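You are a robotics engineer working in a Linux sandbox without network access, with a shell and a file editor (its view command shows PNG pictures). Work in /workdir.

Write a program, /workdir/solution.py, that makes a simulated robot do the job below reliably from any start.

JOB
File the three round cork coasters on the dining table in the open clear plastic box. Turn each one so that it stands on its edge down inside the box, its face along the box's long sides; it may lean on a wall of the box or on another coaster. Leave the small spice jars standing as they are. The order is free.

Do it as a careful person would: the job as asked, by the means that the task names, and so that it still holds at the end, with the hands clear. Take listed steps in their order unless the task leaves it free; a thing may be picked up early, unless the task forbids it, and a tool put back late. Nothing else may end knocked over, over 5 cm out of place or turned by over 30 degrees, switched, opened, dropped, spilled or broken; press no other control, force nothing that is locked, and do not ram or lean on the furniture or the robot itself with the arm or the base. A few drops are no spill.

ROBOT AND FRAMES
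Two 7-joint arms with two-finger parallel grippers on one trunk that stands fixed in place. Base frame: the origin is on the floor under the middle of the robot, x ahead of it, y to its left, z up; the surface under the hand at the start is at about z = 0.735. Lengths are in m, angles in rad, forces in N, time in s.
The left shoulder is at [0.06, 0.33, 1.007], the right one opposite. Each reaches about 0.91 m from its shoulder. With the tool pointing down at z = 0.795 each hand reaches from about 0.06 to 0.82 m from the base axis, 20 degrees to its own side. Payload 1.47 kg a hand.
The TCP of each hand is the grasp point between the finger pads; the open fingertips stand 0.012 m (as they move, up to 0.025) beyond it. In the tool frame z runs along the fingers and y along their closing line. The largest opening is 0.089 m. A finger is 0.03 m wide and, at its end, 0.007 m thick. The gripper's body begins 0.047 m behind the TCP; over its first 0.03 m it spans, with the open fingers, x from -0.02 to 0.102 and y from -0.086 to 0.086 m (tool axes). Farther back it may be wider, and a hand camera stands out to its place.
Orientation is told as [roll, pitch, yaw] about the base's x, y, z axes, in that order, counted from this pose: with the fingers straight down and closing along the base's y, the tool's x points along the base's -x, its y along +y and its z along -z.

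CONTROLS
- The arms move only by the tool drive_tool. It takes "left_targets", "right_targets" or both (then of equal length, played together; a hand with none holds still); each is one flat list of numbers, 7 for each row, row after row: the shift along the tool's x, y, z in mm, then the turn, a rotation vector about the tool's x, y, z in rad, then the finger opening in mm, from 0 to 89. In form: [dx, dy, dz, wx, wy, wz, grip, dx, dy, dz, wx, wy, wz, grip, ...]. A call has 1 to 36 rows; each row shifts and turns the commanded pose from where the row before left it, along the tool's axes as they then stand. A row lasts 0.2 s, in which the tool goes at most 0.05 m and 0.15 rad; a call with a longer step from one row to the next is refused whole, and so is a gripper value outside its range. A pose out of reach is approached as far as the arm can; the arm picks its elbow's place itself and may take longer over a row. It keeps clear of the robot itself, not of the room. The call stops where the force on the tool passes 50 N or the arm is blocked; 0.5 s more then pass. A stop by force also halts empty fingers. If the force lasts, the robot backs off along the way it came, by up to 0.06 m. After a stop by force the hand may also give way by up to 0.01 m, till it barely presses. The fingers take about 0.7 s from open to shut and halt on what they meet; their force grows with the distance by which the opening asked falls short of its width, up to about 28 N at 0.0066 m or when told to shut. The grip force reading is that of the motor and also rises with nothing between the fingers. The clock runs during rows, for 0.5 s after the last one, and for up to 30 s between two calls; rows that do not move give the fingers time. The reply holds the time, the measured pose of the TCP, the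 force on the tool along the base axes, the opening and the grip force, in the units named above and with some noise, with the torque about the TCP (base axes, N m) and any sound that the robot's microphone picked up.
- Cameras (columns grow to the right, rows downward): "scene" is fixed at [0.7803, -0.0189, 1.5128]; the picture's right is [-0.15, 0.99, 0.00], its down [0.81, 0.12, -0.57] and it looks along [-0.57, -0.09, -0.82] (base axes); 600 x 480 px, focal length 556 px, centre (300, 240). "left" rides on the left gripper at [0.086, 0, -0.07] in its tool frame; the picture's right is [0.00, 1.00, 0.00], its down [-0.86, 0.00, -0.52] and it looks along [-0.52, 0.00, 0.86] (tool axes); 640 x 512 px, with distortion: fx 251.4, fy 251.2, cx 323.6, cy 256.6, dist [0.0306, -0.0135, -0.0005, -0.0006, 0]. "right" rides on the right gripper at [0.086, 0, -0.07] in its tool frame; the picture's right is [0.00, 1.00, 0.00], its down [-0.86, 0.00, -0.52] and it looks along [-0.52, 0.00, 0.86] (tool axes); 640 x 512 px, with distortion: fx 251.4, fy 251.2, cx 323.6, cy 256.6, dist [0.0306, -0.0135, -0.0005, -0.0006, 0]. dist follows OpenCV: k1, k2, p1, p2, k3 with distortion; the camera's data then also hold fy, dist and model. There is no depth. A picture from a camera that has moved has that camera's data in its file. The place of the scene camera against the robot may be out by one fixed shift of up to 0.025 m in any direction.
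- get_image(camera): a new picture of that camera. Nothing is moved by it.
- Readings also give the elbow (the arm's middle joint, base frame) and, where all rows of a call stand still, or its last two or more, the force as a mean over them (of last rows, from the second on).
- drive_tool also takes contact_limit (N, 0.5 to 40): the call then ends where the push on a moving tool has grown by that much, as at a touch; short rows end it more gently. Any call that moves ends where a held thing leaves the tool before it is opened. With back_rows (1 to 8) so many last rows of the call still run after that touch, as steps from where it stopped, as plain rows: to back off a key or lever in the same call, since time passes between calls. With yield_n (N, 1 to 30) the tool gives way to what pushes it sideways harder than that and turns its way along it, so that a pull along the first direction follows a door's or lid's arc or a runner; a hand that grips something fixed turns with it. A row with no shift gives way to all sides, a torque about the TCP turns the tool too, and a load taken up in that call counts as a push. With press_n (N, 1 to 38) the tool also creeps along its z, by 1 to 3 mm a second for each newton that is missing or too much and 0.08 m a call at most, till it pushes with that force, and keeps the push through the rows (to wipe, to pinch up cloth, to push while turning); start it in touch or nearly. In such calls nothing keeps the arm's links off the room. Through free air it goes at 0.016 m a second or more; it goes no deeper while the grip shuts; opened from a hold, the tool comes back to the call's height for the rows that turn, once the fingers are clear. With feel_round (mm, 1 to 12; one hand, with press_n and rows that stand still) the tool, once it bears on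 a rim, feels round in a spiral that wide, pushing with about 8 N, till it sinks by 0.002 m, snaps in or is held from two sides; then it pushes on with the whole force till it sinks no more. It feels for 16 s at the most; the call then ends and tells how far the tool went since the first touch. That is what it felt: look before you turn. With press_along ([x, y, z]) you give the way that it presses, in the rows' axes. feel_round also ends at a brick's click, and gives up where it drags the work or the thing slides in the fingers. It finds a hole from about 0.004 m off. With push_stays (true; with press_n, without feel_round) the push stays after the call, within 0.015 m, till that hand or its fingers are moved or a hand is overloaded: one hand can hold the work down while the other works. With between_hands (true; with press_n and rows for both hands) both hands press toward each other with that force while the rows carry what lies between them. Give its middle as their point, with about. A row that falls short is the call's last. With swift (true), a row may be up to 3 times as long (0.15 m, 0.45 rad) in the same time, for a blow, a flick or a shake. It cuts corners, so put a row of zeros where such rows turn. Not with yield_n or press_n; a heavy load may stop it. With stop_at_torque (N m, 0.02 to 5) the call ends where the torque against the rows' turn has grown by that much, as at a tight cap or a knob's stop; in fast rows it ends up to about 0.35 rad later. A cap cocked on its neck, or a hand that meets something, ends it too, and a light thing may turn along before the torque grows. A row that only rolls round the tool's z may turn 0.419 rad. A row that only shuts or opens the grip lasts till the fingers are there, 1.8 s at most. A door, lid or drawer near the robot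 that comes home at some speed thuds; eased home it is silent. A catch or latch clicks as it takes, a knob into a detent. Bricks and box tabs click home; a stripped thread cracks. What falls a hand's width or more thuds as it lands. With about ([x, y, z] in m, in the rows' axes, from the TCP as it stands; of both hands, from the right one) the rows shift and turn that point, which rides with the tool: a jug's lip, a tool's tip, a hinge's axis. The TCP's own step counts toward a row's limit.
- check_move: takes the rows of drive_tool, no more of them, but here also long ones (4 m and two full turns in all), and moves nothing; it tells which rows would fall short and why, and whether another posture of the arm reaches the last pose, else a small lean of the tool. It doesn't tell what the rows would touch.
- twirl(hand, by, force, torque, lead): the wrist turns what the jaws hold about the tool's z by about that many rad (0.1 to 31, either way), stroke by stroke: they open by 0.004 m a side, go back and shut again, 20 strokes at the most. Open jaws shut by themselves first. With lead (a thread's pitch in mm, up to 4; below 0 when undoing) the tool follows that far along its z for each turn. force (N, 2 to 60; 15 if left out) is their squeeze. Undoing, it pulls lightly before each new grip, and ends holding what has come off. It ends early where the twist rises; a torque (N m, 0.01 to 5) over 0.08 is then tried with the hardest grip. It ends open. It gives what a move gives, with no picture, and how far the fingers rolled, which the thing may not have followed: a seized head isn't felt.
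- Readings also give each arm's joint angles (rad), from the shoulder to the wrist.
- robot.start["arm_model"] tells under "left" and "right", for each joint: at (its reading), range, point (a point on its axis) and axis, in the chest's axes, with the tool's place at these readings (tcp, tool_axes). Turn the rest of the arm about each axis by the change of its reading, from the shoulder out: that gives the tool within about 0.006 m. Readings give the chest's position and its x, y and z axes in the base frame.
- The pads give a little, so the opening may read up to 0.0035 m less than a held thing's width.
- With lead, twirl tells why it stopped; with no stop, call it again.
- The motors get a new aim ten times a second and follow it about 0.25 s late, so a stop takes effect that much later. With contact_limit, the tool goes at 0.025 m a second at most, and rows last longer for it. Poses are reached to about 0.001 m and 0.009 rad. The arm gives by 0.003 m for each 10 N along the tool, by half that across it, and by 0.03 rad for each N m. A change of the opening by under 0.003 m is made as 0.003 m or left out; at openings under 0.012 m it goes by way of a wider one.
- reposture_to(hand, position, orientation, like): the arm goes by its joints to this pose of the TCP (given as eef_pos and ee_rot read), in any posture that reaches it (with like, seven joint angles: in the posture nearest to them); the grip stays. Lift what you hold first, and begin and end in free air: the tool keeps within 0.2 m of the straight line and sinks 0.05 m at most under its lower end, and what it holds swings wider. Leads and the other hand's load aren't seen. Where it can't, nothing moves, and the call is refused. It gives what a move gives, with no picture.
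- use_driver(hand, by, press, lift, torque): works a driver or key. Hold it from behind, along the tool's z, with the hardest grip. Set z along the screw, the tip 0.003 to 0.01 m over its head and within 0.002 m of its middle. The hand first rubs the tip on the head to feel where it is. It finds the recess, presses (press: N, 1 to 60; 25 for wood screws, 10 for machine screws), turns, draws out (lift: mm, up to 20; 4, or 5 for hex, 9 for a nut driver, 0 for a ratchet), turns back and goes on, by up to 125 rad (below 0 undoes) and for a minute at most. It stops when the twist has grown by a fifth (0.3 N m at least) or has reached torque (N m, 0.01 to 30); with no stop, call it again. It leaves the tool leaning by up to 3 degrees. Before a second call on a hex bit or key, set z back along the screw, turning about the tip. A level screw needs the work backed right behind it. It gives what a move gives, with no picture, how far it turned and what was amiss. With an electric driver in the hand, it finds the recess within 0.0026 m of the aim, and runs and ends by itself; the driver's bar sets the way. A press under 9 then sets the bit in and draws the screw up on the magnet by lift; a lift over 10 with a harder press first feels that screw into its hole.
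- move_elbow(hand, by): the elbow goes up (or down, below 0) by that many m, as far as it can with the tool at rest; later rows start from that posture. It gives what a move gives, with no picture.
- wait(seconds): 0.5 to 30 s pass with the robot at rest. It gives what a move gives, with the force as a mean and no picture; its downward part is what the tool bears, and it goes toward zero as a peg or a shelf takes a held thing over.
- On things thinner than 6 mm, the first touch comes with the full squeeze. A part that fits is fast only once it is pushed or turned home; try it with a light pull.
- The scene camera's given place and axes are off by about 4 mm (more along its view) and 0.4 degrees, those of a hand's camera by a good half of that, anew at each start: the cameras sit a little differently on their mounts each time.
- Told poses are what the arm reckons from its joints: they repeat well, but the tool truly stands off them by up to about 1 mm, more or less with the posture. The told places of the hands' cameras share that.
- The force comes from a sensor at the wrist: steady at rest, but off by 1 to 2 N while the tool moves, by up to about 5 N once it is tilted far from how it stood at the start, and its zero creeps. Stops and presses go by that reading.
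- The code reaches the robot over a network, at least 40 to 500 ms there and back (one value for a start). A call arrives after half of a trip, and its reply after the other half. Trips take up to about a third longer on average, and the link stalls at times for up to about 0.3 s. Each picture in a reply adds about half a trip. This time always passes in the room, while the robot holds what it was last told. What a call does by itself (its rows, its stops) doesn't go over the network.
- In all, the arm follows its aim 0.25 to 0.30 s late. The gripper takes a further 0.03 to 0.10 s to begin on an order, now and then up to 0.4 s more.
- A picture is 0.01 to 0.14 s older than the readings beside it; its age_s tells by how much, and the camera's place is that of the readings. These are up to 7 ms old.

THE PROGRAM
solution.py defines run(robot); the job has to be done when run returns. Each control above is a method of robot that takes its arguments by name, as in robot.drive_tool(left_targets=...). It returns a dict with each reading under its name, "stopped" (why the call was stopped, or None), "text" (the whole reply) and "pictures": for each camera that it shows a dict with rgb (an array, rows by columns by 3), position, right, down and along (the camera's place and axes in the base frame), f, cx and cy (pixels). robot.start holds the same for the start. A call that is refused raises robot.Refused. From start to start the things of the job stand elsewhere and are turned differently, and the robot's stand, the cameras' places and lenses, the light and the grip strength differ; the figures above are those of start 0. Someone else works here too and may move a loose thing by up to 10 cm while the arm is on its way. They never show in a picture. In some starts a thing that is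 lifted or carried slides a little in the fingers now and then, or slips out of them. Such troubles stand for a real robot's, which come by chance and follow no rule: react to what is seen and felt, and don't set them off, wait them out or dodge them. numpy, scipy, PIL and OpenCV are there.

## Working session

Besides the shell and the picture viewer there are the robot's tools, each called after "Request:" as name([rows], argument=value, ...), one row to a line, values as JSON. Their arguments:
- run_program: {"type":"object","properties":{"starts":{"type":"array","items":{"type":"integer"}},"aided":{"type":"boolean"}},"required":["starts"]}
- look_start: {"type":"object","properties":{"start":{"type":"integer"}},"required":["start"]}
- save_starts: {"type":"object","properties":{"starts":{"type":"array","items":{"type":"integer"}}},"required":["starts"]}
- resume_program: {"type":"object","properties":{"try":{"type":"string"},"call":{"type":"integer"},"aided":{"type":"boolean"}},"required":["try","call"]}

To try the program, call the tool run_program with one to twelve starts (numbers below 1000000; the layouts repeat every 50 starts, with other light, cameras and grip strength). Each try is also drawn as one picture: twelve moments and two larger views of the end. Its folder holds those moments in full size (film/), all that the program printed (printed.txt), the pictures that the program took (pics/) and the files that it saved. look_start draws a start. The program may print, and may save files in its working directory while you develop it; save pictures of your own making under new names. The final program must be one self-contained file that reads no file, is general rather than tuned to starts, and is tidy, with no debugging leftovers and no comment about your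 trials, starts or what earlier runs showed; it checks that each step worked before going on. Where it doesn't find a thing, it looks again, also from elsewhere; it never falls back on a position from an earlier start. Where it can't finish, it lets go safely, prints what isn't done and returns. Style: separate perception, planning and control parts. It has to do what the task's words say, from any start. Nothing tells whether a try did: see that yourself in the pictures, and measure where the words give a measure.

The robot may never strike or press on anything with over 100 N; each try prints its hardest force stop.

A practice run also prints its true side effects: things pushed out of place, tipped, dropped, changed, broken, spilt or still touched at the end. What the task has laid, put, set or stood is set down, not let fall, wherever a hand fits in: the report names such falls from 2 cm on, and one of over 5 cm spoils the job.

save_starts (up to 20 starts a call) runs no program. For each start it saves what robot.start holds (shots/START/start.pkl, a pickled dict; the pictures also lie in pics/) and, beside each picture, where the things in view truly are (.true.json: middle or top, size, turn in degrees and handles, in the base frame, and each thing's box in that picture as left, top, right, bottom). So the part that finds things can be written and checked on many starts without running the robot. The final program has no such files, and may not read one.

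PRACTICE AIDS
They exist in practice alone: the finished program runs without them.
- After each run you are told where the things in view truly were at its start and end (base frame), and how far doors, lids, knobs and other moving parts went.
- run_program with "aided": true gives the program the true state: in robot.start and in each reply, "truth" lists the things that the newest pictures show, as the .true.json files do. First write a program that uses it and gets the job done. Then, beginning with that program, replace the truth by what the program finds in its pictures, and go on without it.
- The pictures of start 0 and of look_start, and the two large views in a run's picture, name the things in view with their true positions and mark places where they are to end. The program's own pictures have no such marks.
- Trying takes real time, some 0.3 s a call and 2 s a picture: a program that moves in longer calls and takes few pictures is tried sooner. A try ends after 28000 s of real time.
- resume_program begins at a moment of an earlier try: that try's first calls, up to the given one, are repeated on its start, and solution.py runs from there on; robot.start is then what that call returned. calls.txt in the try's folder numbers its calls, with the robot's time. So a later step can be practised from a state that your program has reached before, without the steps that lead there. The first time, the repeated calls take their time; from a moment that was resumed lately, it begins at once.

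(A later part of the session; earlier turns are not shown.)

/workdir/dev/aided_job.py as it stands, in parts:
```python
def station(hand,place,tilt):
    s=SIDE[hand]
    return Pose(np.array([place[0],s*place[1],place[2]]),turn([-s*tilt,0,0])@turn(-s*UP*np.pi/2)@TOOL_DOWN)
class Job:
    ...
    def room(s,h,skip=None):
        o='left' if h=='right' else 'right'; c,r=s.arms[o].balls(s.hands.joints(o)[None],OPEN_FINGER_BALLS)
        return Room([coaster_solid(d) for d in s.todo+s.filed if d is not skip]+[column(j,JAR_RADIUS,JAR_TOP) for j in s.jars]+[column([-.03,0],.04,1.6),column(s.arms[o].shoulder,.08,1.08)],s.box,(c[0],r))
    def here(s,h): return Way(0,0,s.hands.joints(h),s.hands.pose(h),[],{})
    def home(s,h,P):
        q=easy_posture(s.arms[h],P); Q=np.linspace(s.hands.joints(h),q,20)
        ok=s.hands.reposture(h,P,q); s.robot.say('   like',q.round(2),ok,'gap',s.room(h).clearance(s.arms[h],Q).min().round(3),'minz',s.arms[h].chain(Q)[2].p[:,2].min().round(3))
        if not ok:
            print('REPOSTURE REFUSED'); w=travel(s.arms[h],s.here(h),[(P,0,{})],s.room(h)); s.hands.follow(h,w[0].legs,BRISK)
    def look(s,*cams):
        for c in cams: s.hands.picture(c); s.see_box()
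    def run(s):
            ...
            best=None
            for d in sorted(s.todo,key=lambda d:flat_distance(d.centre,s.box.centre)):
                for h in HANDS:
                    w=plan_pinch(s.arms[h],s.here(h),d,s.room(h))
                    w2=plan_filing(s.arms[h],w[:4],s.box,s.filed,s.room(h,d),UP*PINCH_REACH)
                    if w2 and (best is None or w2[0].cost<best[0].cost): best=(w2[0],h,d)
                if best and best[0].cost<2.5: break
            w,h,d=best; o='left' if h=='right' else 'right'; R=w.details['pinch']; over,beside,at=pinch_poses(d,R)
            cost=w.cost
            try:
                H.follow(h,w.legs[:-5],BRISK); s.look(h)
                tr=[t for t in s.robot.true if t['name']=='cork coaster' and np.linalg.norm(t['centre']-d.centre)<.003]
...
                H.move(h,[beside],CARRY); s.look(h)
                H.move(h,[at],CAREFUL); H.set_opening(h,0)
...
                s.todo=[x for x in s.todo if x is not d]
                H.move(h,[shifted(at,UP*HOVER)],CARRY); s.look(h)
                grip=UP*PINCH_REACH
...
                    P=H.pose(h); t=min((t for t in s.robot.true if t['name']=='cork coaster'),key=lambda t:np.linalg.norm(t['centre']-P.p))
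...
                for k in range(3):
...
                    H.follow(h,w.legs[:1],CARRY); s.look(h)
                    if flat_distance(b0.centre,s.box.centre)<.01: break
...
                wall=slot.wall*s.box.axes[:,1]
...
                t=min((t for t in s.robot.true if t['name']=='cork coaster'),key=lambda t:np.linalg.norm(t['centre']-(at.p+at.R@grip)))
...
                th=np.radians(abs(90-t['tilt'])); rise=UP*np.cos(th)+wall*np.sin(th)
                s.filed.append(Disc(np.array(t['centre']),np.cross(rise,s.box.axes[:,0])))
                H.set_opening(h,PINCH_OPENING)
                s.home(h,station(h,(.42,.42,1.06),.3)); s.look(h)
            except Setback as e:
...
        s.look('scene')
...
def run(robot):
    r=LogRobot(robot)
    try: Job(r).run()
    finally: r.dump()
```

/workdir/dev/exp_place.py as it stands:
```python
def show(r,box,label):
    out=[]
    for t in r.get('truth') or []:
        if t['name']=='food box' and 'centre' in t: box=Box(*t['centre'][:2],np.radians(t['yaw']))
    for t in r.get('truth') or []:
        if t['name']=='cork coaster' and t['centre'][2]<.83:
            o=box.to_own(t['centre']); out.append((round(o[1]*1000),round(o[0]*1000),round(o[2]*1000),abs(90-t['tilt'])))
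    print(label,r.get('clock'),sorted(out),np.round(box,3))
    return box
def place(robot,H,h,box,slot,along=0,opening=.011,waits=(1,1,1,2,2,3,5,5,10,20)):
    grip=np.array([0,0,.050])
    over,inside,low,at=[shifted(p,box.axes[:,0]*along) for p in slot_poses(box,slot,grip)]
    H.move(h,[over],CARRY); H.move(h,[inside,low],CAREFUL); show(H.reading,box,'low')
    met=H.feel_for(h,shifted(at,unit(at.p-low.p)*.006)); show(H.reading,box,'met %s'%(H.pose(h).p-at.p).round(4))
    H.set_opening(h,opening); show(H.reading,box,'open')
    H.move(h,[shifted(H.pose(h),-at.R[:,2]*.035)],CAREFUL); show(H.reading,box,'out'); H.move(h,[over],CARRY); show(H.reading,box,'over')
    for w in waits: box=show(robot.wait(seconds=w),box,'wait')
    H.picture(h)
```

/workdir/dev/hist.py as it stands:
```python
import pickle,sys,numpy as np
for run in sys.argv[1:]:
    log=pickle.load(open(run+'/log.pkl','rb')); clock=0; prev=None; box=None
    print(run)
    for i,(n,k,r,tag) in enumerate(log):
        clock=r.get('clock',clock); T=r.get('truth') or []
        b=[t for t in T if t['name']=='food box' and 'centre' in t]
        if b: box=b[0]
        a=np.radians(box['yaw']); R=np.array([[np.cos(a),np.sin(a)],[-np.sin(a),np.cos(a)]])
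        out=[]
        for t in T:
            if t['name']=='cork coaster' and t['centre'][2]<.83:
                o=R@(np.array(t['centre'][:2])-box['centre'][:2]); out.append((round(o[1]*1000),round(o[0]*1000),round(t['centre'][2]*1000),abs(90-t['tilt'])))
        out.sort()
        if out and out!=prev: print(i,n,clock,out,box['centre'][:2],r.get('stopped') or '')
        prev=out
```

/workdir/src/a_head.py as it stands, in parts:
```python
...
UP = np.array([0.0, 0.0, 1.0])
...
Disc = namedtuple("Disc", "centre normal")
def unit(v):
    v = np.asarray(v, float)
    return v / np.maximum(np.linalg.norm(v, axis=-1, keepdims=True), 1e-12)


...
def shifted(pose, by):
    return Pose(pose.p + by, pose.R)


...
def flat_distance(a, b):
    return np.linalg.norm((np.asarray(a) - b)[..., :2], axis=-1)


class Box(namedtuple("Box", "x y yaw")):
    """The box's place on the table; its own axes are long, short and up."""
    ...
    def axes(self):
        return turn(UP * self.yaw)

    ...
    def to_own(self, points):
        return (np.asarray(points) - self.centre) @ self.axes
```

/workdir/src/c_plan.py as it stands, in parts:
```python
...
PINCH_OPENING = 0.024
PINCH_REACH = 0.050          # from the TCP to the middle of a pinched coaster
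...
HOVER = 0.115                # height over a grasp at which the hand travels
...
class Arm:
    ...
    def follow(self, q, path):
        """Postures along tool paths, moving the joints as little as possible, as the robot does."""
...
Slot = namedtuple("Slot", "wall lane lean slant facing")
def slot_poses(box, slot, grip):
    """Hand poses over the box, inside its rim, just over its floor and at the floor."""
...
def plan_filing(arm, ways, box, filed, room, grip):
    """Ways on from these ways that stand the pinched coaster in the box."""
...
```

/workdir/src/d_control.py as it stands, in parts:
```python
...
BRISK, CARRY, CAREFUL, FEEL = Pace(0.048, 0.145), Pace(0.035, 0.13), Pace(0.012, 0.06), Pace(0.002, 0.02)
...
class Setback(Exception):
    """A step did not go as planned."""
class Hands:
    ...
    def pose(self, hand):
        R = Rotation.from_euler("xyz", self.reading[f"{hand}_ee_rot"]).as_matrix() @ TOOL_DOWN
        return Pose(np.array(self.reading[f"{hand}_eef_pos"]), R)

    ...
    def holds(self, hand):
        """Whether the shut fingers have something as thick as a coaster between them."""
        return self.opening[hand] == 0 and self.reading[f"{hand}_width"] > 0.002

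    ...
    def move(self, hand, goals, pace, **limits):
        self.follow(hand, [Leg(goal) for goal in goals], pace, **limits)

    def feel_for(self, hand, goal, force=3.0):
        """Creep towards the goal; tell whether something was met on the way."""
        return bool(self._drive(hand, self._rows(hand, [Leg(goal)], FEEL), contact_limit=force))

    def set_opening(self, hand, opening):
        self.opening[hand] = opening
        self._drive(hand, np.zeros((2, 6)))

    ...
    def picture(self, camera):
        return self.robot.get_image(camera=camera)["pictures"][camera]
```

View /workdir/dev/v.png

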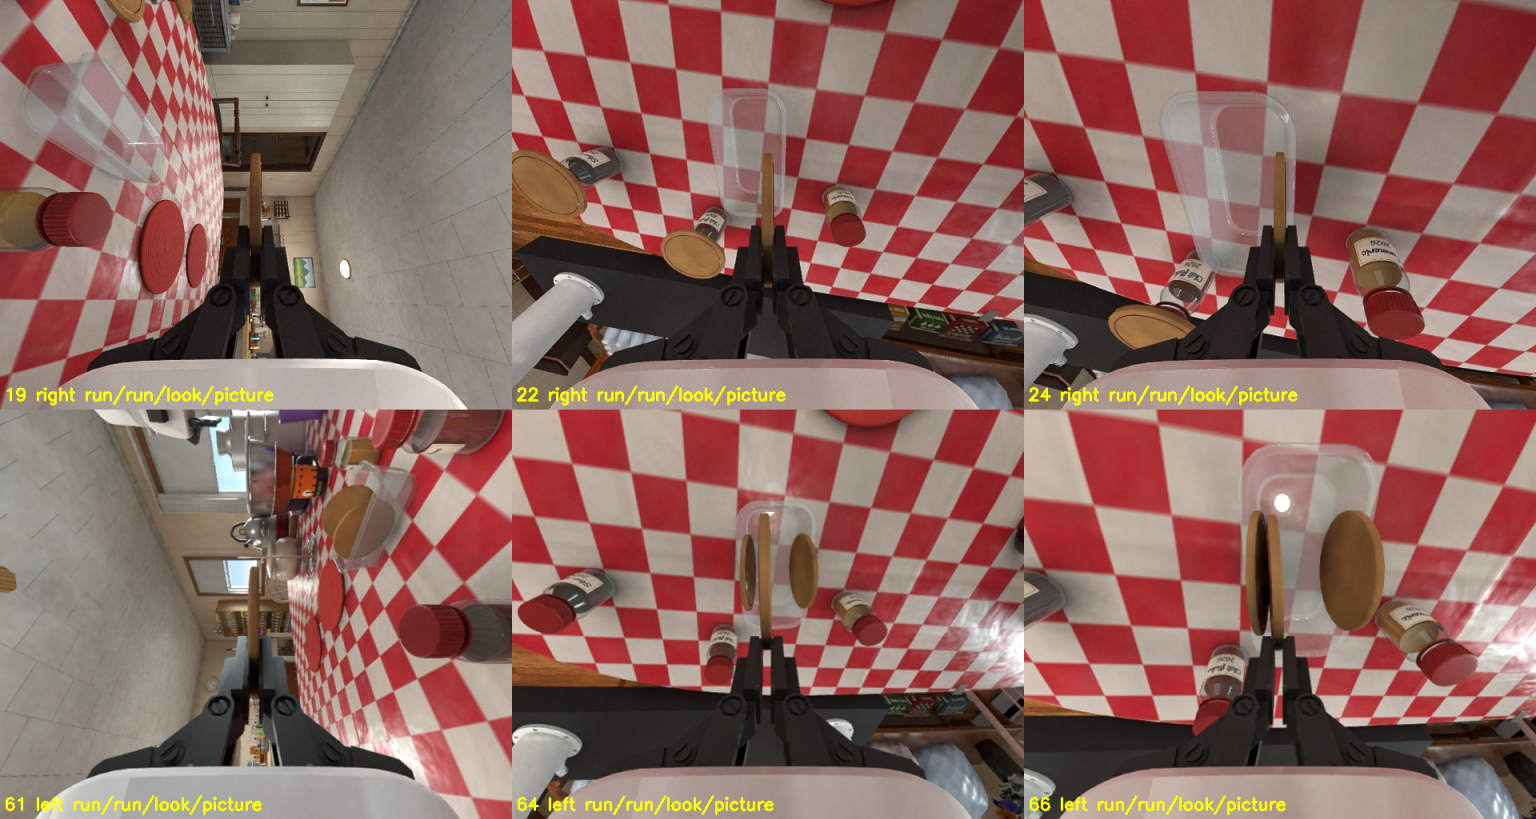

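```bash
cd /workdir && sed -i 's/^FIRST_LANE, LANE_PITCH = .*/FIRST_LANE, LANE_PITCH = 0.028, 0.0152/' src/c_plan.py && python - <<'E'
s=open('dev/aided_job.py').read()
a=s.index("                H.follow(h,w.legs[:-5],BRISK); s.look(h)")
b=s.index("def run(robot):")
s=s[:a]+'''                H.follow(h,w.legs[:-5],BRISK); s.look(h)
                tr=[t for t in s.robot.true if t['name']=='cork coaster' and np.linalg.norm(t['centre']-d.centre)<.003]
                if not tr: raise Setback('COASTER MOVED')
                H.move(h,[beside],CARRY); s.look(h)
                H.move(h,[at],CAREFUL); H.set_opening(h,0)
                if not H.holds(h): raise Setback('MISSED')
                s.todo=[x for x in s.todo if x is not d]
                H.move(h,[shifted(at,UP*HOVER)],CARRY); s.look(h)
                grip=UP*PINCH_REACH
                def ingrip():
                    if not H.holds(h): raise Setback('LOST')
                    P=H.pose(h); t=min((t for t in s.robot.true if t['name']=='cork coaster'),key=lambda t:np.linalg.norm(t['centre']-P.p))
                    return P.R.T@(t['centre']-P.p)*[1,0,1]
                for k in range(3):
                    w=plan_filing(s.arms[h],[s.here(h)],s.box,s.filed,s.room(h),ingrip())[0]; slot=w.details['slot']; b0=s.box
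                    H.follow(h,w.legs[:1],CARRY); s.look(h)
                    if flat_distance(b0.centre,s.box.centre)<.01: break
                grip=ingrip(); over,inside,low,at=slot_poses(s.box,slot,grip)
                H.move(h,[shifted(over,(inside.p-over.p)*.65)],CAREFUL); s.look(h)
                grip=ingrip(); over,inside,low,at=slot_poses(s.box,slot,grip)
                H.move(h,[inside,low],CAREFUL,contact_limit=5); s.look(h); grip=ingrip()
                met=H.feel_for(h,shifted(at,unit(at.p-low.p)*.006)); dz=(H.pose(h).p-at.p)[2]
                wall=slot.wall*s.box.axes[:,1]
                H.set_opening(h,.013); P=shifted(H.pose(h),-wall*(.0015 if slot.lane<.02 else 0))
                H.move(h,[P,shifted(P,-at.R[:,2]*.035)],CAREFUL); H.move(h,[over],CARRY); s.look(h)
                t=min((t for t in s.robot.true if t['name']=='cork coaster'),key=lambda t:np.linalg.norm(t['centre']-(at.p+at.R@grip)))
                print(h,'cost %.1f'%cost,'grip',(grip*1000).round(),'dz %.0f'%(dz*1000),'lean',abs(90-t['tilt']))
                th=np.radians(abs(90-t['tilt'])); rise=UP*np.cos(th)+wall*np.sin(th)
                s.filed.append(Disc(np.array(t['centre']),np.cross(rise,s.box.axes[:,0])))
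                H.set_opening(h,PINCH_OPENING)
                s.home(h,station(h,(.42,.42,1.06),.3)); s.look(h)
            except Setback as e:
                print('SETBACK',e,'call',len(s.robot.log)); s.robot.wait(seconds=2); s.look(h)
                H.move(h,[shifted(H.pose(h),UP*.05)],CARRY); H.set_opening(h,PINCH_OPENING)
                for x in (h,o):
                    s.home(x,station(x,(.54,.22,1.04),.17)); s.look(x); s.home(x,station(x,(.42,.42,1.06),.3))
                s.look('scene'); print([(t['centre'],t['tilt']) for t in s.robot.true if 'coaster' in t['name']]); return
        s.robot.wait(seconds=10)
        s.look('scene')
        print('FINAL',[(int(s.box.to_own(t['centre'])[1]*1000),abs(90-t['tilt'])) for t in s.robot.true if t['name']=='cork coaster'])
'''+s[b:]
s=s.replace("""            print(h,d.centre,'az %.0f'%np.degrees(np.arctan2(R[1,2],R[0,2])),'cost %.2f'%w.cost)""","            cost=w.cost")
open('dev/aided_job.py','w').write(s)
E
cat src/a_head.py src/c_plan.py src/d_control.py dev/logger.py dev/aided_job.py > solution.py; python -c "import solution"
```

```text
(no output)
```

Request:
run_program(starts=[5,6,7,8,9,10,11,12,13,14,15,16], aided=true)

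```text
start 5: the program ran to its end; ended at 141 s after 79 calls; force stops 0; side effects: none; picture: runs/011_start5/film.png
truly, at the start (base frame, m): cork coaster middle [0.37, -0.05, 0.834], turned 90.0 degrees; food box top [0.644, 0.039, 0.739], turned -86.0 degrees; cork coaster middle [0.45, 0.13, 0.834], turned 90.0 degrees; cork coaster middle [0.45, -0.25, 0.834], turned 90.0 degrees; spice jar middle [0.45, 0.13, 0.781], turned 90.0 degrees; spice jar middle [0.45, -0.25, 0.781], turned 90.0 degrees; spice jar middle [0.37, -0.05, 0.781], turned 90.0 degrees; food box middle [0.644, 0.039, 0.765], turned -86.0 degrees; autumn mug middle [0.588, -0.539, 0.788], turned -130.0 degrees
truly, at the end (base frame, m): cork coaster middle [0.678, 0.036, 0.785], turned 66.0 degrees; food box top [0.644, 0.039, 0.739], turned -86.0 degrees; cork coaster middle [0.63, 0.041, 0.774], turned -163.0 degrees; cork coaster middle [0.638, 0.043, 0.774], turned -33.0 degrees; lid middle [0.45, -0.25, 0.823], turned 90.0 degrees; spice jar middle [0.45, -0.25, 0.781], turned 90.0 degrees; plastic box lid middle [0.625, -0.675, 0.988], turned 130.0 degrees; autumn mug middle [0.588, -0.539, 0.788], turned -130.0 degrees; lid middle [0.45, 0.13, 0.823], turned 90.0 degrees; spice jar middle [0.45, 0.13, 0.781], turned 90.0 degrees; plastic tub middle [0.445, -0.76, 0.805], turned 90.0 degrees; lid middle [0.37, -0.05, 0.823], turned 90.0 degrees
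left cost 1.4 grip [ 1.  0. 50.] dz -0 lean 9
left cost 2.3 grip [-1. -0. 49.] dz 0 lean 7
right cost 2.2 grip [ 0.  0. 50.] dz 1 lean 44
FINAL [(33, 5), (-13, 44), (-5, 44)]

start 6: the program ran to its end; ended at 138 s after 79 calls; force stops 0; side effects: none; picture: runs/011_start6/film.png
truly, at the start (base frame, m): cork coaster middle [0.42, -0.05, 0.834], turned 90.0 degrees; food box top [0.712, 0.024, 0.739], turned 70.0 degrees; cork coaster middle [0.5, 0.13, 0.834], turned 90.0 degrees; cork coaster middle [0.5, -0.25, 0.834], turned 90.0 degrees; spice jar middle [0.5, -0.25, 0.781], turned 90.0 degrees; spice jar middle [0.5, 0.13, 0.781], turned 90.0 degrees; spice jar middle [0.42, -0.05, 0.781], turned 90.0 degrees; food box middle [0.712, 0.024, 0.765], turned 70.0 degrees; autumn mug middle [0.638, -0.539, 0.788], turned -130.0 degrees; round trivet middle [0.822, -0.189, 0.739], turned 90.0 degrees
truly, at the end (base frame, m): cork coaster middle [0.705, 0.026, 0.773], turned 173.0 degrees; food box top [0.708, 0.025, 0.739], turned 70.0 degrees; cork coaster middle [0.696, 0.027, 0.773], turned -164.0 degrees; cork coaster middle [0.707, 0.023, 0.778], turned -33.0 degrees; lid middle [0.5, -0.25, 0.823], turned 90.0 degrees; spice jar middle [0.5, -0.25, 0.781], turned 90.0 degrees; plastic box lid middle [0.675, -0.675, 0.988], turned 130.0 degrees; autumn mug middle [0.638, -0.539, 0.788], turned -130.0 degrees; lid middle [0.5, 0.13, 0.823], turned 90.0 degrees; spice jar middle [0.5, 0.13, 0.781], turned 90.0 degrees; oilcloth clip middle [0.282, -0.63, 0.723], turned 90.0 degrees; lid middle [0.42, -0.05, 0.823], turned 90.0 degrees; plastic tub middle [0.495, -0.76, 0.805], turned 90.0 degrees
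left cost 1.4 grip [-0.  0. 50.] dz -0 lean 7
left cost 2.2 grip [ 4.  0. 51.] dz -1 lean 30
right cost 3.2 grip [-0.  0. 50.] dz 18 lean 45
FINAL [(3, 45), (11, 45), (0, 45)]

start 7: the program ran to its end; ended at 147 s after 79 calls; force stops 0; side effects: none; picture: runs/011_start7/film.png
truly, at the start (base frame, m): cork coaster middle [0.37, -0.05, 0.834], turned 90.0 degrees; food box top [0.554, -0.268, 0.739], turned 94.0 degrees; cork coaster middle [0.45, 0.13, 0.834], turned 90.0 degrees; cork coaster middle [0.45, -0.25, 0.834], turned 90.0 degrees; spice jar middle [0.45, -0.25, 0.781], turned 90.0 degrees; spice jar middle [0.45, 0.13, 0.781], turned 90.0 degrees; food box middle [0.554, -0.268, 0.765], turned 94.0 degrees; spice jar middle [0.37, -0.05, 0.781], turned 90.0 degrees; autumn mug middle [0.588, -0.539, 0.788], turned -130.0 degrees; plastic box lid middle [0.625, -0.675, 0.988], turned 130.0 degrees
truly, at the end (base frame, m): cork coaster middle [0.586, -0.264, 0.785], turned -112.0 degrees; cork coaster middle [0.546, -0.261, 0.774], turned 172.0 degrees; cork coaster middle [0.538, -0.264, 0.774], turned -50.0 degrees; lid middle [0.45, -0.25, 0.823], turned 90.0 degrees; spice jar middle [0.45, -0.25, 0.781], turned 90.0 degrees; plastic box lid middle [0.625, -0.675, 0.988], turned 130.0 degrees; autumn mug middle [0.588, -0.539, 0.788], turned -130.0 degrees; food box middle [0.552, -0.268, 0.765], turned 95.0 degrees; lid middle [0.45, 0.13, 0.823], turned 90.0 degrees; spice jar middle [0.45, 0.13, 0.781], turned 90.0 degrees; plastic tub middle [0.445, -0.76, 0.805], turned 90.0 degrees; lid middle [0.37, -0.05, 0.823], turned 90.0 degrees
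right cost 1.4 grip [ 3.  0. 62.] dz -0 lean 7
right cost 2.0 grip [ 1. -0. 51.] dz 0 lean 9
left cost 2.5 grip [-0. -0. 50.] dz 0 lean 44
FINAL [(-34, 5), (5, 44), (13, 44)]

start 8: the program ran to its end; ended at 148 s after 79 calls; force stops 0; side effects: none; picture: runs/011_start8/film.png
truly, at the start (base frame, m): cork coaster middle [0.37, -0.05, 0.834], turned 90.0 degrees; food box top [0.574, 0.135, 0.739], turned -68.0 degrees; cork coaster middle [0.45, 0.13, 0.834], turned 90.0 degrees; cork coaster middle [0.45, -0.25, 0.834], turned 90.0 degrees; spice jar middle [0.45, -0.25, 0.781], turned 90.0 degrees; spice jar middle [0.45, 0.13, 0.781], turned 90.0 degrees; spice jar middle [0.37, -0.05, 0.781], turned 90.0 degrees; food box middle [0.574, 0.135, 0.765], turned -68.0 degrees; round trivet middle [0.772, -0.189, 0.739], turned 90.0 degrees
truly, at the end (base frame, m): cork coaster middle [0.56, 0.13, 0.774], turned -146.0 degrees; food box top [0.573, 0.135, 0.739], turned -69.0 degrees; cork coaster middle [0.606, 0.144, 0.785], turned -59.0 degrees; cork coaster middle [0.566, 0.136, 0.774], turned -15.0 degrees; lid middle [0.45, -0.25, 0.823], turned 90.0 degrees; spice jar middle [0.45, -0.25, 0.781], turned 90.0 degrees; plastic box lid middle [0.625, -0.675, 0.988], turned 130.0 degrees; autumn mug middle [0.588, -0.539, 0.788], turned -130.0 degrees; lid middle [0.45, 0.13, 0.823], turned 90.0 degrees; spice jar middle [0.45, 0.13, 0.781], turned 90.0 degrees; plastic tub middle [0.445, -0.76, 0.805], turned 90.0 degrees; lid middle [0.37, -0.05, 0.823], turned 90.0 degrees; food box middle [0.573, 0.135, 0.765], turned -69.0 degrees
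left cost 1.3 grip [ 4.  0. 51.] dz -0 lean 8
left cost 2.0 grip [ 3.  0. 52.] dz 0 lean 9
right cost 2.3 grip [-2.  0. 50.] dz 0 lean 44
FINAL [(-13, 44), (34, 5), (-6, 44)]

start 9: the program ran to its end; ended at 145 s after 79 calls; force stops 0; side effects: none; picture: runs/011_start9/film.png
truly, at the start (base frame, m): cork coaster middle [0.37, 0.0, 0.834], turned 90.0 degrees; food box top [0.662, 0.178, 0.739], turned 69.0 degrees; cork coaster middle [0.45, 0.18, 0.834], turned 90.0 degrees; cork coaster middle [0.45, -0.2, 0.834], turned 90.0 degrees; spice jar middle [0.45, -0.2, 0.781], turned 90.0 degrees; spice jar middle [0.37, 0.0, 0.781], turned 90.0 degrees; spice jar middle [0.45, 0.18, 0.781], turned 90.0 degrees; food box middle [0.662, 0.178, 0.765], turned 69.0 degrees; oilcloth clip middle [0.739, 0.583, 0.723], turned 90.0 degrees; round trivet middle [0.772, -0.139, 0.739], turned 90.0 degrees; autumn mug middle [0.588, -0.489, 0.788], turned -130.0 degrees
truly, at the end (base frame, m): cork coaster middle [0.691, 0.167, 0.794], turned -100.0 degrees; food box top [0.658, 0.18, 0.739], turned 68.0 degrees; cork coaster middle [0.647, 0.18, 0.773], turned -167.0 degrees; cork coaster middle [0.658, 0.184, 0.773], turned -35.0 degrees; plastic box lid middle [0.625, -0.625, 0.988], turned 130.0 degrees; lid middle [0.45, -0.2, 0.823], turned 90.0 degrees; lid middle [0.45, 0.18, 0.823], turned 90.0 degrees; autumn mug middle [0.588, -0.489, 0.788], turned -130.0 degrees; spice jar middle [0.45, -0.2, 0.781], turned 90.0 degrees; spice jar middle [0.45, 0.18, 0.781], turned 90.0 degrees; plastic tub middle [0.445, -0.71, 0.805], turned 90.0 degrees; oilcloth clip middle [0.232, -0.58, 0.723], turned 90.0 degrees; steel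 roasting pan middle [0.71, -0.725, 0.937], turned 130.0 degrees
left cost 1.4 grip [-2. -0. 50.] dz 1 lean 7
right cost 2.6 grip [ 0. -0. 50.] dz 0 lean 33
left cost 2.7 grip [-1. -0. 51.] dz 10 lean 5
FINAL [(-35, 5), (10, 46), (1, 46)]

start 10: the program ran to its end; ended at 166 s after 81 calls; force stops 0; side effects: none; picture: runs/011_start10/film.png
truly, at the start (base frame, m): cork coaster middle [0.42, -0.05, 0.834], turned 90.0 degrees; food box top [0.646, 0.019, 0.739], turned 137.0 degrees; cork coaster middle [0.5, 0.13, 0.834], turned 90.0 degrees; cork coaster middle [0.5, -0.25, 0.834], turned 90.0 degrees; spice jar middle [0.5, 0.13, 0.781], turned 90.0 degrees; spice jar middle [0.5, -0.25, 0.781], turned 90.0 degrees; spice jar middle [0.42, -0.05, 0.781], turned 90.0 degrees; food box middle [0.646, 0.019, 0.765], turned 137.0 degrees
truly, at the end (base frame, m): cork coaster middle [0.637, 0.007, 0.774], turned -161.0 degrees; food box top [0.645, 0.018, 0.739], turned 137.0 degrees; cork coaster middle [0.665, 0.046, 0.785], turned -16.0 degrees; cork coaster middle [0.647, 0.009, 0.774], turned 11.0 degrees; lid middle [0.5, -0.25, 0.823], turned 90.0 degrees; spice jar middle [0.5, -0.25, 0.781], turned 90.0 degrees; plastic box lid middle [0.675, -0.675, 0.988], turned 130.0 degrees; autumn mug middle [0.638, -0.539, 0.788], turned -130.0 degrees; lid middle [0.5, 0.13, 0.823], turned 90.0 degrees; spice jar middle [0.5, 0.13, 0.781], turned 90.0 degrees; lid middle [0.42, -0.05, 0.823], turned 90.0 degrees; plastic tub middle [0.495, -0.76, 0.805], turned 90.0 degrees
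left cost 1.4 grip [-0. -0. 49.] dz 1 lean 8
left cost 1.5 grip [-0.  0. 49.] dz 0 lean 7
right cost 2.2 grip [ 0.  0. 50.] dz -0 lean 31
FINAL [(13, 44), (-34, 5), (5, 44)]

start 11: the program ran to its end; ended at 151 s after 80 calls; force stops 0; side effects: none; picture: runs/011_start11/film.png
truly, at the start (base frame, m): cork coaster middle [0.37, 0.0, 0.834], turned 90.0 degrees; food box top [0.594, 0.123, 0.739], turned -130.0 degrees; cork coaster middle [0.45, 0.18, 0.834], turned 90.0 degrees; cork coaster middle [0.45, -0.2, 0.834], turned 90.0 degrees; spice jar middle [0.45, 0.18, 0.781], turned 90.0 degrees; spice jar middle [0.45, -0.2, 0.781], turned 90.0 degrees; food box middle [0.594, 0.123, 0.765], turned -130.0 degrees; spice jar middle [0.37, 0.0, 0.781], turned 90.0 degrees; oilcloth clip middle [0.74, 0.583, 0.723], turned 90.0 degrees; round trivet middle [0.772, -0.139, 0.739], turned 90.0 degrees
truly, at the end (base frame, m): cork coaster middle [0.605, 0.113, 0.774], turned -52.0 degrees; food box top [0.595, 0.122, 0.739], turned -130.0 degrees; cork coaster middle [0.57, 0.142, 0.785], turned -135.0 degrees; cork coaster middle [0.596, 0.114, 0.774], turned 85.0 degrees; plastic box lid middle [0.625, -0.625, 0.988], turned 130.0 degrees; lid middle [0.45, -0.2, 0.823], turned 90.0 degrees; autumn mug middle [0.588, -0.489, 0.788], turned -130.0 degrees; lid middle [0.45, 0.18, 0.823], turned 90.0 degrees; spice jar middle [0.45, -0.2, 0.781], turned 90.0 degrees; spice jar middle [0.45, 0.18, 0.781], turned 90.0 degrees; plastic tub middle [0.445, -0.71, 0.805], turned 90.0 degrees; steel roasting pan middle [0.71, -0.725, 0.937], turned 130.0 degrees
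left cost 1.4 grip [ 4.  0. 51.] dz -0 lean 9
left cost 2.2 grip [ 2.  0. 58.] dz 0 lean 8
right cost 2.3 grip [ 1.  0. 54.] dz 0 lean 43
FINAL [(13, 43), (-32, 3), (5, 43)]

start 12: the program ran to its end; ended at 163 s after 82 calls; force stops 0; side effects: none; picture: runs/011_start12/film.png
truly, at the start (base frame, m): cork coaster middle [0.37, 0.0, 0.834], turned 90.0 degrees; food box top [0.51, -0.03, 0.739], turned 4.0 degrees; cork coaster middle [0.45, 0.18, 0.834], turned 90.0 degrees; cork coaster middle [0.45, -0.2, 0.834], turned 90.0 degrees; spice jar middle [0.45, -0.2, 0.781], turned 90.0 degrees; spice jar middle [0.45, 0.18, 0.781], turned 90.0 degrees; spice jar middle [0.37, 0.0, 0.781], turned 90.0 degrees; food box middle [0.51, -0.03, 0.765], turned 4.0 degrees; autumn mug middle [0.588, -0.489, 0.788], turned -130.0 degrees; round trivet middle [0.772, -0.139, 0.739], turned 90.0 degrees
truly, at the end (base frame, m): cork coaster middle [0.509, -0.017, 0.774], turned -73.0 degrees; food box top [0.51, -0.03, 0.739], turned 4.0 degrees; cork coaster middle [0.507, -0.025, 0.774], turned 130.0 degrees; cork coaster middle [0.512, -0.064, 0.785], turned 13.0 degrees; plastic box lid middle [0.625, -0.625, 0.988], turned 130.0 degrees; lid middle [0.45, -0.2, 0.823], turned 90.0 degrees; lid middle [0.45, 0.18, 0.823], turned 90.0 degrees; autumn mug middle [0.588, -0.489, 0.788], turned -130.0 degrees; spice jar middle [0.45, -0.2, 0.781], turned 90.0 degrees; spice jar middle [0.45, 0.18, 0.781], turned 90.0 degrees; plastic tub middle [0.445, -0.71, 0.805], turned 90.0 degrees; steel roasting pan middle [0.71, -0.725, 0.937], turned 130.0 degrees
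right cost 1.4 grip [-1.  0. 51.] dz -1 lean 7
right cost 2.1 grip [ 0.  0. 51.] dz 0 lean 9
left cost 2.1 grip [-1.  0. 49.] dz 0 lean 23
FINAL [(13, 43), (5, 43), (-34, 5)]

start 13: the program crashed; ended at 99 s after 55 calls; force stops 0; side effects: none; picture: runs/011_start13/film.png
truly, at the start (base frame, m): cork coaster middle [0.42, 0.0, 0.834], turned 90.0 degrees; food box top [0.724, 0.16, 0.739], turned 71.0 degrees; cork coaster middle [0.5, 0.18, 0.834], turned 90.0 degrees; cork coaster middle [0.5, -0.2, 0.834], turned 90.0 degrees; spice jar middle [0.5, -0.2, 0.781], turned 90.0 degrees; spice jar middle [0.42, 0.0, 0.781], turned 90.0 degrees; spice jar middle [0.5, 0.18, 0.781], turned 90.0 degrees; food box middle [0.724, 0.16, 0.765], turned 71.0 degrees; autumn mug middle [0.638, -0.489, 0.788], turned -130.0 degrees; round trivet middle [0.822, -0.139, 0.739], turned 90.0 degrees
truly, at the end (base frame, m): cork coaster middle [0.721, 0.156, 0.773], turned -164.0 degrees; food box top [0.723, 0.16, 0.739], turned 71.0 degrees; cork coaster middle [0.716, 0.166, 0.772], turned -164.0 degrees; cork coaster middle [0.5, -0.2, 0.834], turned 90.0 degrees; plastic box lid middle [0.675, -0.625, 0.988], turned 130.0 degrees; lid middle [0.5, 0.18, 0.823], turned 90.0 degrees; autumn mug middle [0.638, -0.489, 0.788], turned -130.0 degrees; spice jar middle [0.5, -0.2, 0.781], turned 90.0 degrees; spice jar middle [0.5, 0.18, 0.781], turned 90.0 degrees; plastic tub middle [0.495, -0.71, 0.805], turned 90.0 degrees
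left cost 1.4 grip [-0. -0. 50.] dz -1 lean 9
left cost 2.3 grip [ 2. -0. 52.] dz -0 lean 47
Traceback (most recent call last):
  File "solution.py", line 580, in run
    try: Job(r).run()
         ~~~~~~~~~~^^
  File "solution.py", line 535, in run
    w,h,d=best; o='left' if h=='right' else 'right'; R=w.details['pinch']; over,beside,at=pinch_poses(d,R)
    ^^^^^
TypeError: cannot unpack non-iterable NoneType object

start 14: the program ran to its end; ended at 146 s after 79 calls; force stops 0; side effects: none; picture: runs/011_start14/film.png
truly, at the start (base frame, m): cork coaster middle [0.37, 0.0, 0.834], turned 90.0 degrees; food box top [0.629, 0.15, 0.739], turned -81.0 degrees; cork coaster middle [0.45, 0.18, 0.834], turned 90.0 degrees; cork coaster middle [0.45, -0.2, 0.834], turned 90.0 degrees; spice jar middle [0.45, -0.2, 0.781], turned 90.0 degrees; spice jar middle [0.45, 0.18, 0.781], turned 90.0 degrees; spice jar middle [0.37, 0.0, 0.781], turned 90.0 degrees; food box middle [0.629, 0.15, 0.765], turned -81.0 degrees
truly, at the end (base frame, m): cork coaster middle [0.66, 0.16, 0.785], turned 58.0 degrees; food box top [0.628, 0.149, 0.739], turned -81.0 degrees; cork coaster middle [0.612, 0.15, 0.775], turned -158.0 degrees; cork coaster middle [0.621, 0.145, 0.775], turned -5.0 degrees; lid middle [0.45, -0.2, 0.823], turned 90.0 degrees; autumn mug middle [0.588, -0.489, 0.788], turned -130.0 degrees; lid middle [0.45, 0.18, 0.823], turned 90.0 degrees; spice jar middle [0.45, -0.2, 0.781], turned 90.0 degrees; spice jar middle [0.45, 0.18, 0.781], turned 90.0 degrees; plastic tub middle [0.445, -0.71, 0.805], turned 90.0 degrees; steel roasting pan middle [0.71, -0.725, 0.937], turned 130.0 degrees
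left cost 1.4 grip [ 0. -0. 50.] dz -0 lean 7
left cost 2.2 grip [ 1.  0. 50.] dz -0 lean 8
right cost 2.4 grip [ 0. -0. 51.] dz -0 lean 24
FINAL [(33, 8), (-15, 42), (-7, 42)]

start 15: the program crashed; ended at 105 s after 57 calls; force stops 0; side effects: none; picture: runs/011_start15/film.png
truly, at the start (base frame, m): cork coaster middle [0.42, 0.0, 0.834], turned 90.0 degrees; food box top [0.769, 0.091, 0.739], turned -172.0 degrees; cork coaster middle [0.5, 0.18, 0.834], turned 90.0 degrees; cork coaster middle [0.5, -0.2, 0.834], turned 90.0 degrees; spice jar middle [0.5, 0.18, 0.781], turned 90.0 degrees; spice jar middle [0.5, -0.2, 0.781], turned 90.0 degrees; spice jar middle [0.42, 0.0, 0.781], turned 90.0 degrees; food box middle [0.769, 0.091, 0.765], turned -172.0 degrees
truly, at the end (base frame, m): cork coaster middle [0.771, 0.057, 0.785], turned -164.0 degrees; food box top [0.77, 0.091, 0.739], turned -172.0 degrees; cork coaster middle [0.764, 0.124, 0.785], turned -180.0 degrees; cork coaster middle [0.5, -0.2, 0.834], turned 90.0 degrees; plastic box lid middle [0.675, -0.625, 0.988], turned 130.0 degrees; lid middle [0.5, 0.18, 0.823], turned 90.0 degrees; autumn mug middle [0.638, -0.489, 0.788], turned -130.0 degrees; spice jar middle [0.5, -0.2, 0.781], turned 90.0 degrees; spice jar middle [0.5, 0.18, 0.781], turned 90.0 degrees; oilcloth clip middle [0.282, -0.58, 0.723], turned 90.0 degrees; plastic tub middle [0.495, -0.71, 0.805], turned 90.0 degrees
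left cost 1.5 grip [ 1. -0. 50.] dz -1 lean 8
left cost 2.2 grip [-0. -0. 50.] dz 1 lean 7
Traceback (most recent call last):
  File "solution.py", line 580, in run
    try: Job(r).run()
         ~~~~~~~~~~^^
  File "solution.py", line 535, in run
    w,h,d=best; o='left' if h=='right' else 'right'; R=w.details['pinch']; over,beside,at=pinch_poses(d,R)
    ^^^^^
TypeError: cannot unpack non-iterable NoneType object

start 16: the program ran to its end; ended at 153 s after 82 calls; force stops 0; side effects: none; picture: runs/011_start16/film.png
truly, at the start (base frame, m): cork coaster middle [0.37, 0.0, 0.834], turned 90.0 degrees; food box top [0.623, 0.075, 0.739], turned 144.0 degrees; cork coaster middle [0.45, 0.18, 0.834], turned 90.0 degrees; cork coaster middle [0.45, -0.2, 0.834], turned 90.0 degrees; spice jar middle [0.45, -0.2, 0.781], turned 90.0 degrees; spice jar middle [0.45, 0.18, 0.781], turned 90.0 degrees; spice jar middle [0.37, 0.0, 0.781], turned 90.0 degrees; food box middle [0.623, 0.075, 0.765], turned 144.0 degrees; autumn mug middle [0.588, -0.489, 0.788], turned -130.0 degrees; round trivet middle [0.772, -0.139, 0.739], turned 90.0 degrees
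truly, at the end (base frame, m): cork coaster middle [0.613, 0.061, 0.774], turned -139.0 degrees; food box top [0.621, 0.072, 0.739], turned 144.0 degrees; cork coaster middle [0.639, 0.101, 0.785], turned 135.0 degrees; cork coaster middle [0.618, 0.067, 0.774], turned 18.0 degrees; plastic box lid middle [0.625, -0.625, 0.988], turned 130.0 degrees; lid middle [0.45, -0.2, 0.823], turned 90.0 degrees; lid middle [0.45, 0.18, 0.823], turned 90.0 degrees; autumn mug middle [0.588, -0.489, 0.788], turned -130.0 degrees; spice jar middle [0.45, -0.2, 0.781], turned 90.0 degrees; spice jar middle [0.45, 0.18, 0.781], turned 90.0 degrees; plastic tub middle [0.445, -0.71, 0.805], turned 90.0 degrees; steel roasting pan middle [0.71, -0.725, 0.937], turned 130.0 degrees
left cost 1.5 grip [-1.  0. 51.] dz 0 lean 7
left cost 2.3 grip [-0. -0. 50.] dz -0 lean 7
right cost 2.2 grip [-0.  0. 49.] dz -1 lean 44
FINAL [(13, 44), (-34, 5), (5, 44)]
```

```bash
cd /workdir; for s in 5 10 12 14; do python dev/hist.py runs/011_start$s | tail -9; done; python dev/hist.py runs/009_start0 | tail -6;  python dev/hist.py runs/009_start2 | tail -8; python dev/hist.py runs/011_start6 | sed -n 4,20p
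```

```text
27 drive_tool 49.5 [(-34, -3, 785, 9)] [0.644, 0.039] 
46 drive_tool 80.5 [(-33, -3, 785, 9), (36, 1, 804, 7)] [0.644, 0.039] 
48 drive_tool 83.8 [(-33, -3, 785, 9), (34, 0, 786, 7)] [0.644, 0.039] stopped in row 12 (left hand): the force on the tool changed by as much as was asked; the commanded pose now lies on the row's line, as far along as the tool got
49 drive_tool 85.1 [(-33, -3, 785, 9), (34, 5, 785, 7)] [0.644, 0.039] 
68 drive_tool 118.2 [(-33, -3, 785, 9), (-16, 0, 803, 5), (34, 5, 785, 7)] [0.644, 0.039] 
70 drive_tool 121.3 [(-34, -3, 785, 9), (-17, 0, 786, 5), (34, 5, 785, 7)] [0.645, 0.039] stopped in row 11 (right hand): the force on the tool changed by as much as was asked; the commanded pose now lies on the row's line, as far along as the tool got
71 drive_tool 123.2 [(-30, -3, 783, 22), (-15, -4, 785, 10), (34, 5, 785, 7)] [0.644, 0.039] 
72 drive_tool 125.0 [(-14, -3, 774, 44), (-6, -4, 774, 44), (33, 5, 785, 2)] [0.644, 0.039] 
73 drive_tool 126.6 [(-14, -3, 774, 44), (-6, -4, 774, 44), (34, 5, 785, 5)] [0.644, 0.039] 
72 drive_tool 143.8 [(-34, 4, 785, 8), (17, -2, 786, 4), (33, -1, 785, 11)] [0.645, 0.018] stopped in row 12 (right hand): the force on the tool changed by as much as was asked; the commanded pose now lies on the row's line, as far along as the tool got
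73 drive_tool 146.0 [(-34, 4, 785, 8), (16, -5, 785, 10), (30, -1, 783, 21)] [0.645, 0.018] 
74 drive_tool 148.0 [(-34, 4, 785, 8), (22, -8, 782, 24), (29, -1, 783, 24)] [0.645, 0.018] 
75 drive_tool 149.6 [(-34, 4, 785, 8), (19, -8, 780, 30), (26, -1, 781, 30)] [0.645, 0.018] 
76 get_image 149.6 [(-34, 4, 785, 8), (19, -8, 780, 31), (25, -1, 780, 31)] [0.645, 0.018] 
77 drive_tool 151.4 [(-34, 4, 785, 8), (12, -7, 777, 38), (21, -1, 777, 38)] [0.645, 0.018] 
78 reposture_to 154.2 [(-34, 4, 785, 7), (7, -8, 774, 42), (15, -2, 775, 42)] [0.645, 0.018] 
79 get_image 154.2 [(-34, 4, 785, 7), (7, -8, 774, 43), (15, -2, 775, 43)] [0.645, 0.018] 
80 wait 165.4 [(-34, 4, 785, 5), (5, -8, 774, 44), (14, -2, 774, 44)] [0.645, 0.018] 
51 drive_tool 100.8 [(-34, 0, 785, 7), (34, 0, 785, 9)] [0.51, -0.031] 
71 drive_tool 139.3 [(-34, 0, 785, 7), (17, -1, 803, 5), (34, 0, 785, 9)] [0.51, -0.031] 
73 drive_tool 142.8 [(-34, 0, 785, 7), (14, 0, 786, 4), (33, 0, 785, 9)] [0.51, -0.031] stopped in row 11 (left hand): the force on the tool changed by as much as was asked; the commanded pose now lies on the row's line, as far along as the tool got
74 drive_tool 144.2 [(-34, 0, 785, 7), (16, -3, 785, 6), (32, 0, 784, 15)] [0.51, -0.03] 
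75 drive_tool 146.2 [(-34, 0, 785, 7), (25, -2, 784, 18), (31, 0, 784, 18)] [0.51, -0.03] 
76 drive_tool 147.8 [(-34, 0, 785, 7), (23, -2, 783, 22), (30, 0, 782, 22)] [0.51, -0.03] 
77 get_image 147.8 [(-34, 0, 785, 7), (23, -2, 782, 23), (29, 0, 782, 23)] [0.51, -0.03] 
78 drive_tool 149.6 [(-34, 0, 785, 7), (19, -3, 780, 30), (26, 0, 780, 30)] [0.51, -0.03] 
79 reposture_to 151.3 [(-34, 0, 785, 5), (5, -3, 774, 43), (13, 0, 774, 43)] [0.51, -0.03] 
70 drive_tool 124.8 [(-34, -3, 785, 8), (-16, 0, 786, 5), (33, -6, 785, 8)] [0.63, 0.15] stopped in row 12 (right hand): the force on the tool changed by as much as was asked; the commanded pose now lies on the row's line, as far along as the tool got
71 drive_tool 126.1 [(-32, -3, 784, 16), (-17, 4, 785, 6), (33, -6, 785, 8)] [0.628, 0.149] 
72 drive_tool 128.0 [(-32, -3, 784, 19), (-25, 4, 784, 19), (33, -6, 785, 8)] [0.628, 0.149] 
73 drive_tool 129.7 [(-30, -3, 782, 23), (-23, 4, 782, 23), (33, -6, 785, 8)] [0.628, 0.149] 
74 get_image 129.7 [(-30, -4, 782, 24), (-23, 4, 782, 24), (33, -6, 785, 8)] [0.628, 0.149] 
75 drive_tool 131.4 [(-27, -3, 780, 30), (-20, 4, 780, 30), (33, -6, 785, 8)] [0.628, 0.149] 
76 reposture_to 134.4 [(-18, -3, 775, 41), (-10, 4, 775, 41), (33, -6, 785, 8)] [0.628, 0.149] 
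77 get_image 134.4 [(-17, -3, 775, 41), (-10, 4, 775, 41), (33, -6, 785, 8)] [0.628, 0.149] 
78 wait 145.4 [(-16, -3, 775, 42), (-8, 3, 775, 42), (33, -6, 785, 8)] [0.628, 0.149] 
45 drive_tool 87.2 [(-34, 1, 785, 7), (33, -3, 785, 9)] [0.513, -0.037] stopped in row 13 (left hand): the force on the tool changed by as much as was asked; the commanded pose now lies on the row's line, as far along as the tool got
46 drive_tool 88.4 [(-34, 1, 785, 8), (33, -3, 785, 9)] [0.513, -0.037] 
63 drive_tool 120.4 [(-34, 1, 785, 8), (-20, -1, 803, 5), (33, -3, 785, 9)] [0.513, -0.037] 
65 drive_tool 122.1 [(-34, 1, 785, 8), (-20, -1, 800, 5), (33, -3, 785, 9)] [0.513, -0.037] stopped in row 4 (right hand): the force on the tool changed by as much as was asked; the commanded pose now lies on the row's line, as far along as the tool got
66 drive_tool 123.4 [(-34, 1, 785, 8), (-21, -5, 785, 6), (34, -1, 785, 9)] [0.512, -0.037] 
67 drive_tool 125.0 [(-34, 1, 785, 8), (-26, -5, 785, 11), (34, -1, 785, 9)] [0.512, -0.037] 
44 drive_tool 81.8 [(-34, 3, 785, 9), (35, 1, 800, 6)] [0.522, 0.023] 
46 drive_tool 84.4 [(-33, 2, 785, 9), (34, 0, 785, 6)] [0.522, 0.023] stopped in row 10 (left hand): the force on the tool changed by as much as was asked; the commanded pose now lies on the row's line, as far along as the tool got
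47 drive_tool 85.6 [(-33, 2, 785, 9), (34, 0, 785, 7)] [0.522, 0.023] 
65 drive_tool 116.6 [(-33, 2, 785, 9), (22, 1, 798, 5), (34, 0, 785, 7)] [0.522, 0.023] 
67 drive_tool 118.5 [(-33, 2, 785, 9), (21, 0, 791, 4), (33, 0, 785, 7)] [0.522, 0.023] stopped in row 6 (right hand): the force on the tool changed by as much as was asked; the commanded pose now lies on the row's line, as far along as the tool got
68 drive_tool 119.7 [(-34, 3, 785, 9), (22, -5, 785, 7), (32, 0, 785, 13)] [0.522, 0.022] 
69 drive_tool 121.3 [(-34, 3, 785, 9), (27, -5, 785, 13), (32, 0, 785, 13)] [0.522, 0.022] 
70 drive_tool 122.6 [(-34, 3, 785, 9), (27, -5, 785, 13), (32, 0, 784, 13)] [0.522, 0.022] 
27 drive_tool 48.6 [(34, -2, 785, 7)] [0.712, 0.024] 
46 drive_tool 81.9 [(18, 0, 804, 5), (34, -2, 785, 7)] [0.712, 0.024] 
48 drive_tool 85.1 [(15, -1, 785, 6), (33, -2, 785, 9)] [0.711, 0.025] stopped in row 12 (left hand): the force on the tool changed by as much as was asked; the commanded pose now lies on the row's line, as far along as the tool got
49 drive_tool 86.3 [(16, 1, 785, 9), (30, -1, 783, 20)] [0.71, 0.025] 
50 drive_tool 88.1 [(22, 0, 782, 24), (29, -1, 782, 24)] [0.71, 0.025] 
51 drive_tool 89.5 [(19, 0, 780, 30), (26, -2, 780, 30)] [0.71, 0.025] 
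52 get_image 89.5 [(19, -1, 780, 30), (26, -2, 780, 30)] [0.71, 0.025] 
53 drive_tool 90.9 [(14, 0, 777, 36), (22, -2, 777, 36)] [0.71, 0.025] 
54 reposture_to 93.0 [(7, -1, 775, 42), (15, -1, 775, 42)] [0.71, 0.025] 
56 drive_tool 99.6 [(1, 0, 772, 46), (9, -1, 772, 46)] [0.71, 0.025] 
68 drive_tool 117.6 [(-15, 1, 806, 5), (1, 0, 772, 46), (9, -1, 772, 46)] [0.71, 0.025] 
70 drive_tool 119.2 [(-16, 2, 804, 5), (2, -1, 773, 46), (10, -2, 773, 46)] [0.708, 0.025] stopped in row 4 (right hand): the force on the tool changed by as much as was asked; the commanded pose now lies on the row's line, as far along as the tool got
71 drive_tool 120.4 [(-20, 1, 791, 14), (2, 0, 773, 45), (11, -2, 773, 45)] [0.708, 0.025] 
72 drive_tool 122.2 [(0, -2, 778, 45), (3, 0, 773, 45), (12, -2, 773, 45)] [0.708, 0.025] 
```

```bash
cd /workdir && cat > dev/e.py <<'E'
def rest(robot,box,ws=(1,1,2,5)):
    for w in ws: box=show(robot.wait(seconds=w),box,'   wait')
    return box
def tidy(robot,H,h,box,wall,facing,top=.039,lean=12,opening=.044):
    th=np.radians(lean); lane=top-.094*np.sin(th)
    over,inside,low,at=slot_poses(box,Slot(wall,lane,th,0,facing),UP*.05)
    H.opening[h]=opening
    H.move(h,[shifted(at,-at.R[:,2]*.032)],CARRY); show(H.reading,box,'above')
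    H.move(h,[at],CARRY); show(H.reading,box,'around')
    H.set_opening(h,0); box=show(H.reading,box,'shut w %s'%H.reading[h+'_width'])
    over,inside,low,fin=slot_poses(box,Slot(wall,.025,np.radians(7),0,facing),UP*.05)
    H.move(h,[shifted(at,-at.R[:,2]*.006),shifted(fin,-fin.R[:,2]*.008)],CAREFUL); show(H.reading,box,'flush')
    H.feel_for(h,shifted(fin,fin.R[:,2]*.006)); show(H.reading,box,'met %s'%(H.pose(h).p-fin.p).round(4))
    H.set_opening(h,.020); show(H.reading,box,'open')
    H.move(h,[shifted(H.pose(h),-fin.R[:,2]*.04)],CAREFUL); return show(H.reading,box,'out')
def run(robot):
    h='right'; H=Hands(robot); H.opening={'right':0,'left':.024}; H.picture(h)
    box=show(robot.wait(seconds=1),Box(.513,-.037,-1.082),'w'); grip=np.array([0,0,.0505])
    over,inside,low,at=slot_poses(box,Slot(-1,.007,np.radians(5),0,-1),grip)
    H.move(h,[inside,low],CAREFUL); H.feel_for(h,shifted(at,unit(at.p-low.p)*.006)); show(H.reading,box,'met')
    H.set_opening(h,.013); show(H.reading,box,'open w %s'%H.reading[h+'_width'])
    H.move(h,[shifted(H.pose(h),-at.R[:,2]*.032)],CARRY); show(H.reading,box,'out')
    box=rest(robot,box,(.5,))
    box=tidy(robot,H,h,box,-1,-1); box=rest(robot,box)
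    for top in (.034,.044):
        box=tidy(robot,H,h,box,-1,-1,top); box=rest(robot,box,(2,5))
    H.picture(h)
E
cat src/a_head.py src/c_plan.py src/d_control.py dev/exp_place.py dev/e.py > solution.py
```

```text
(no output)
```

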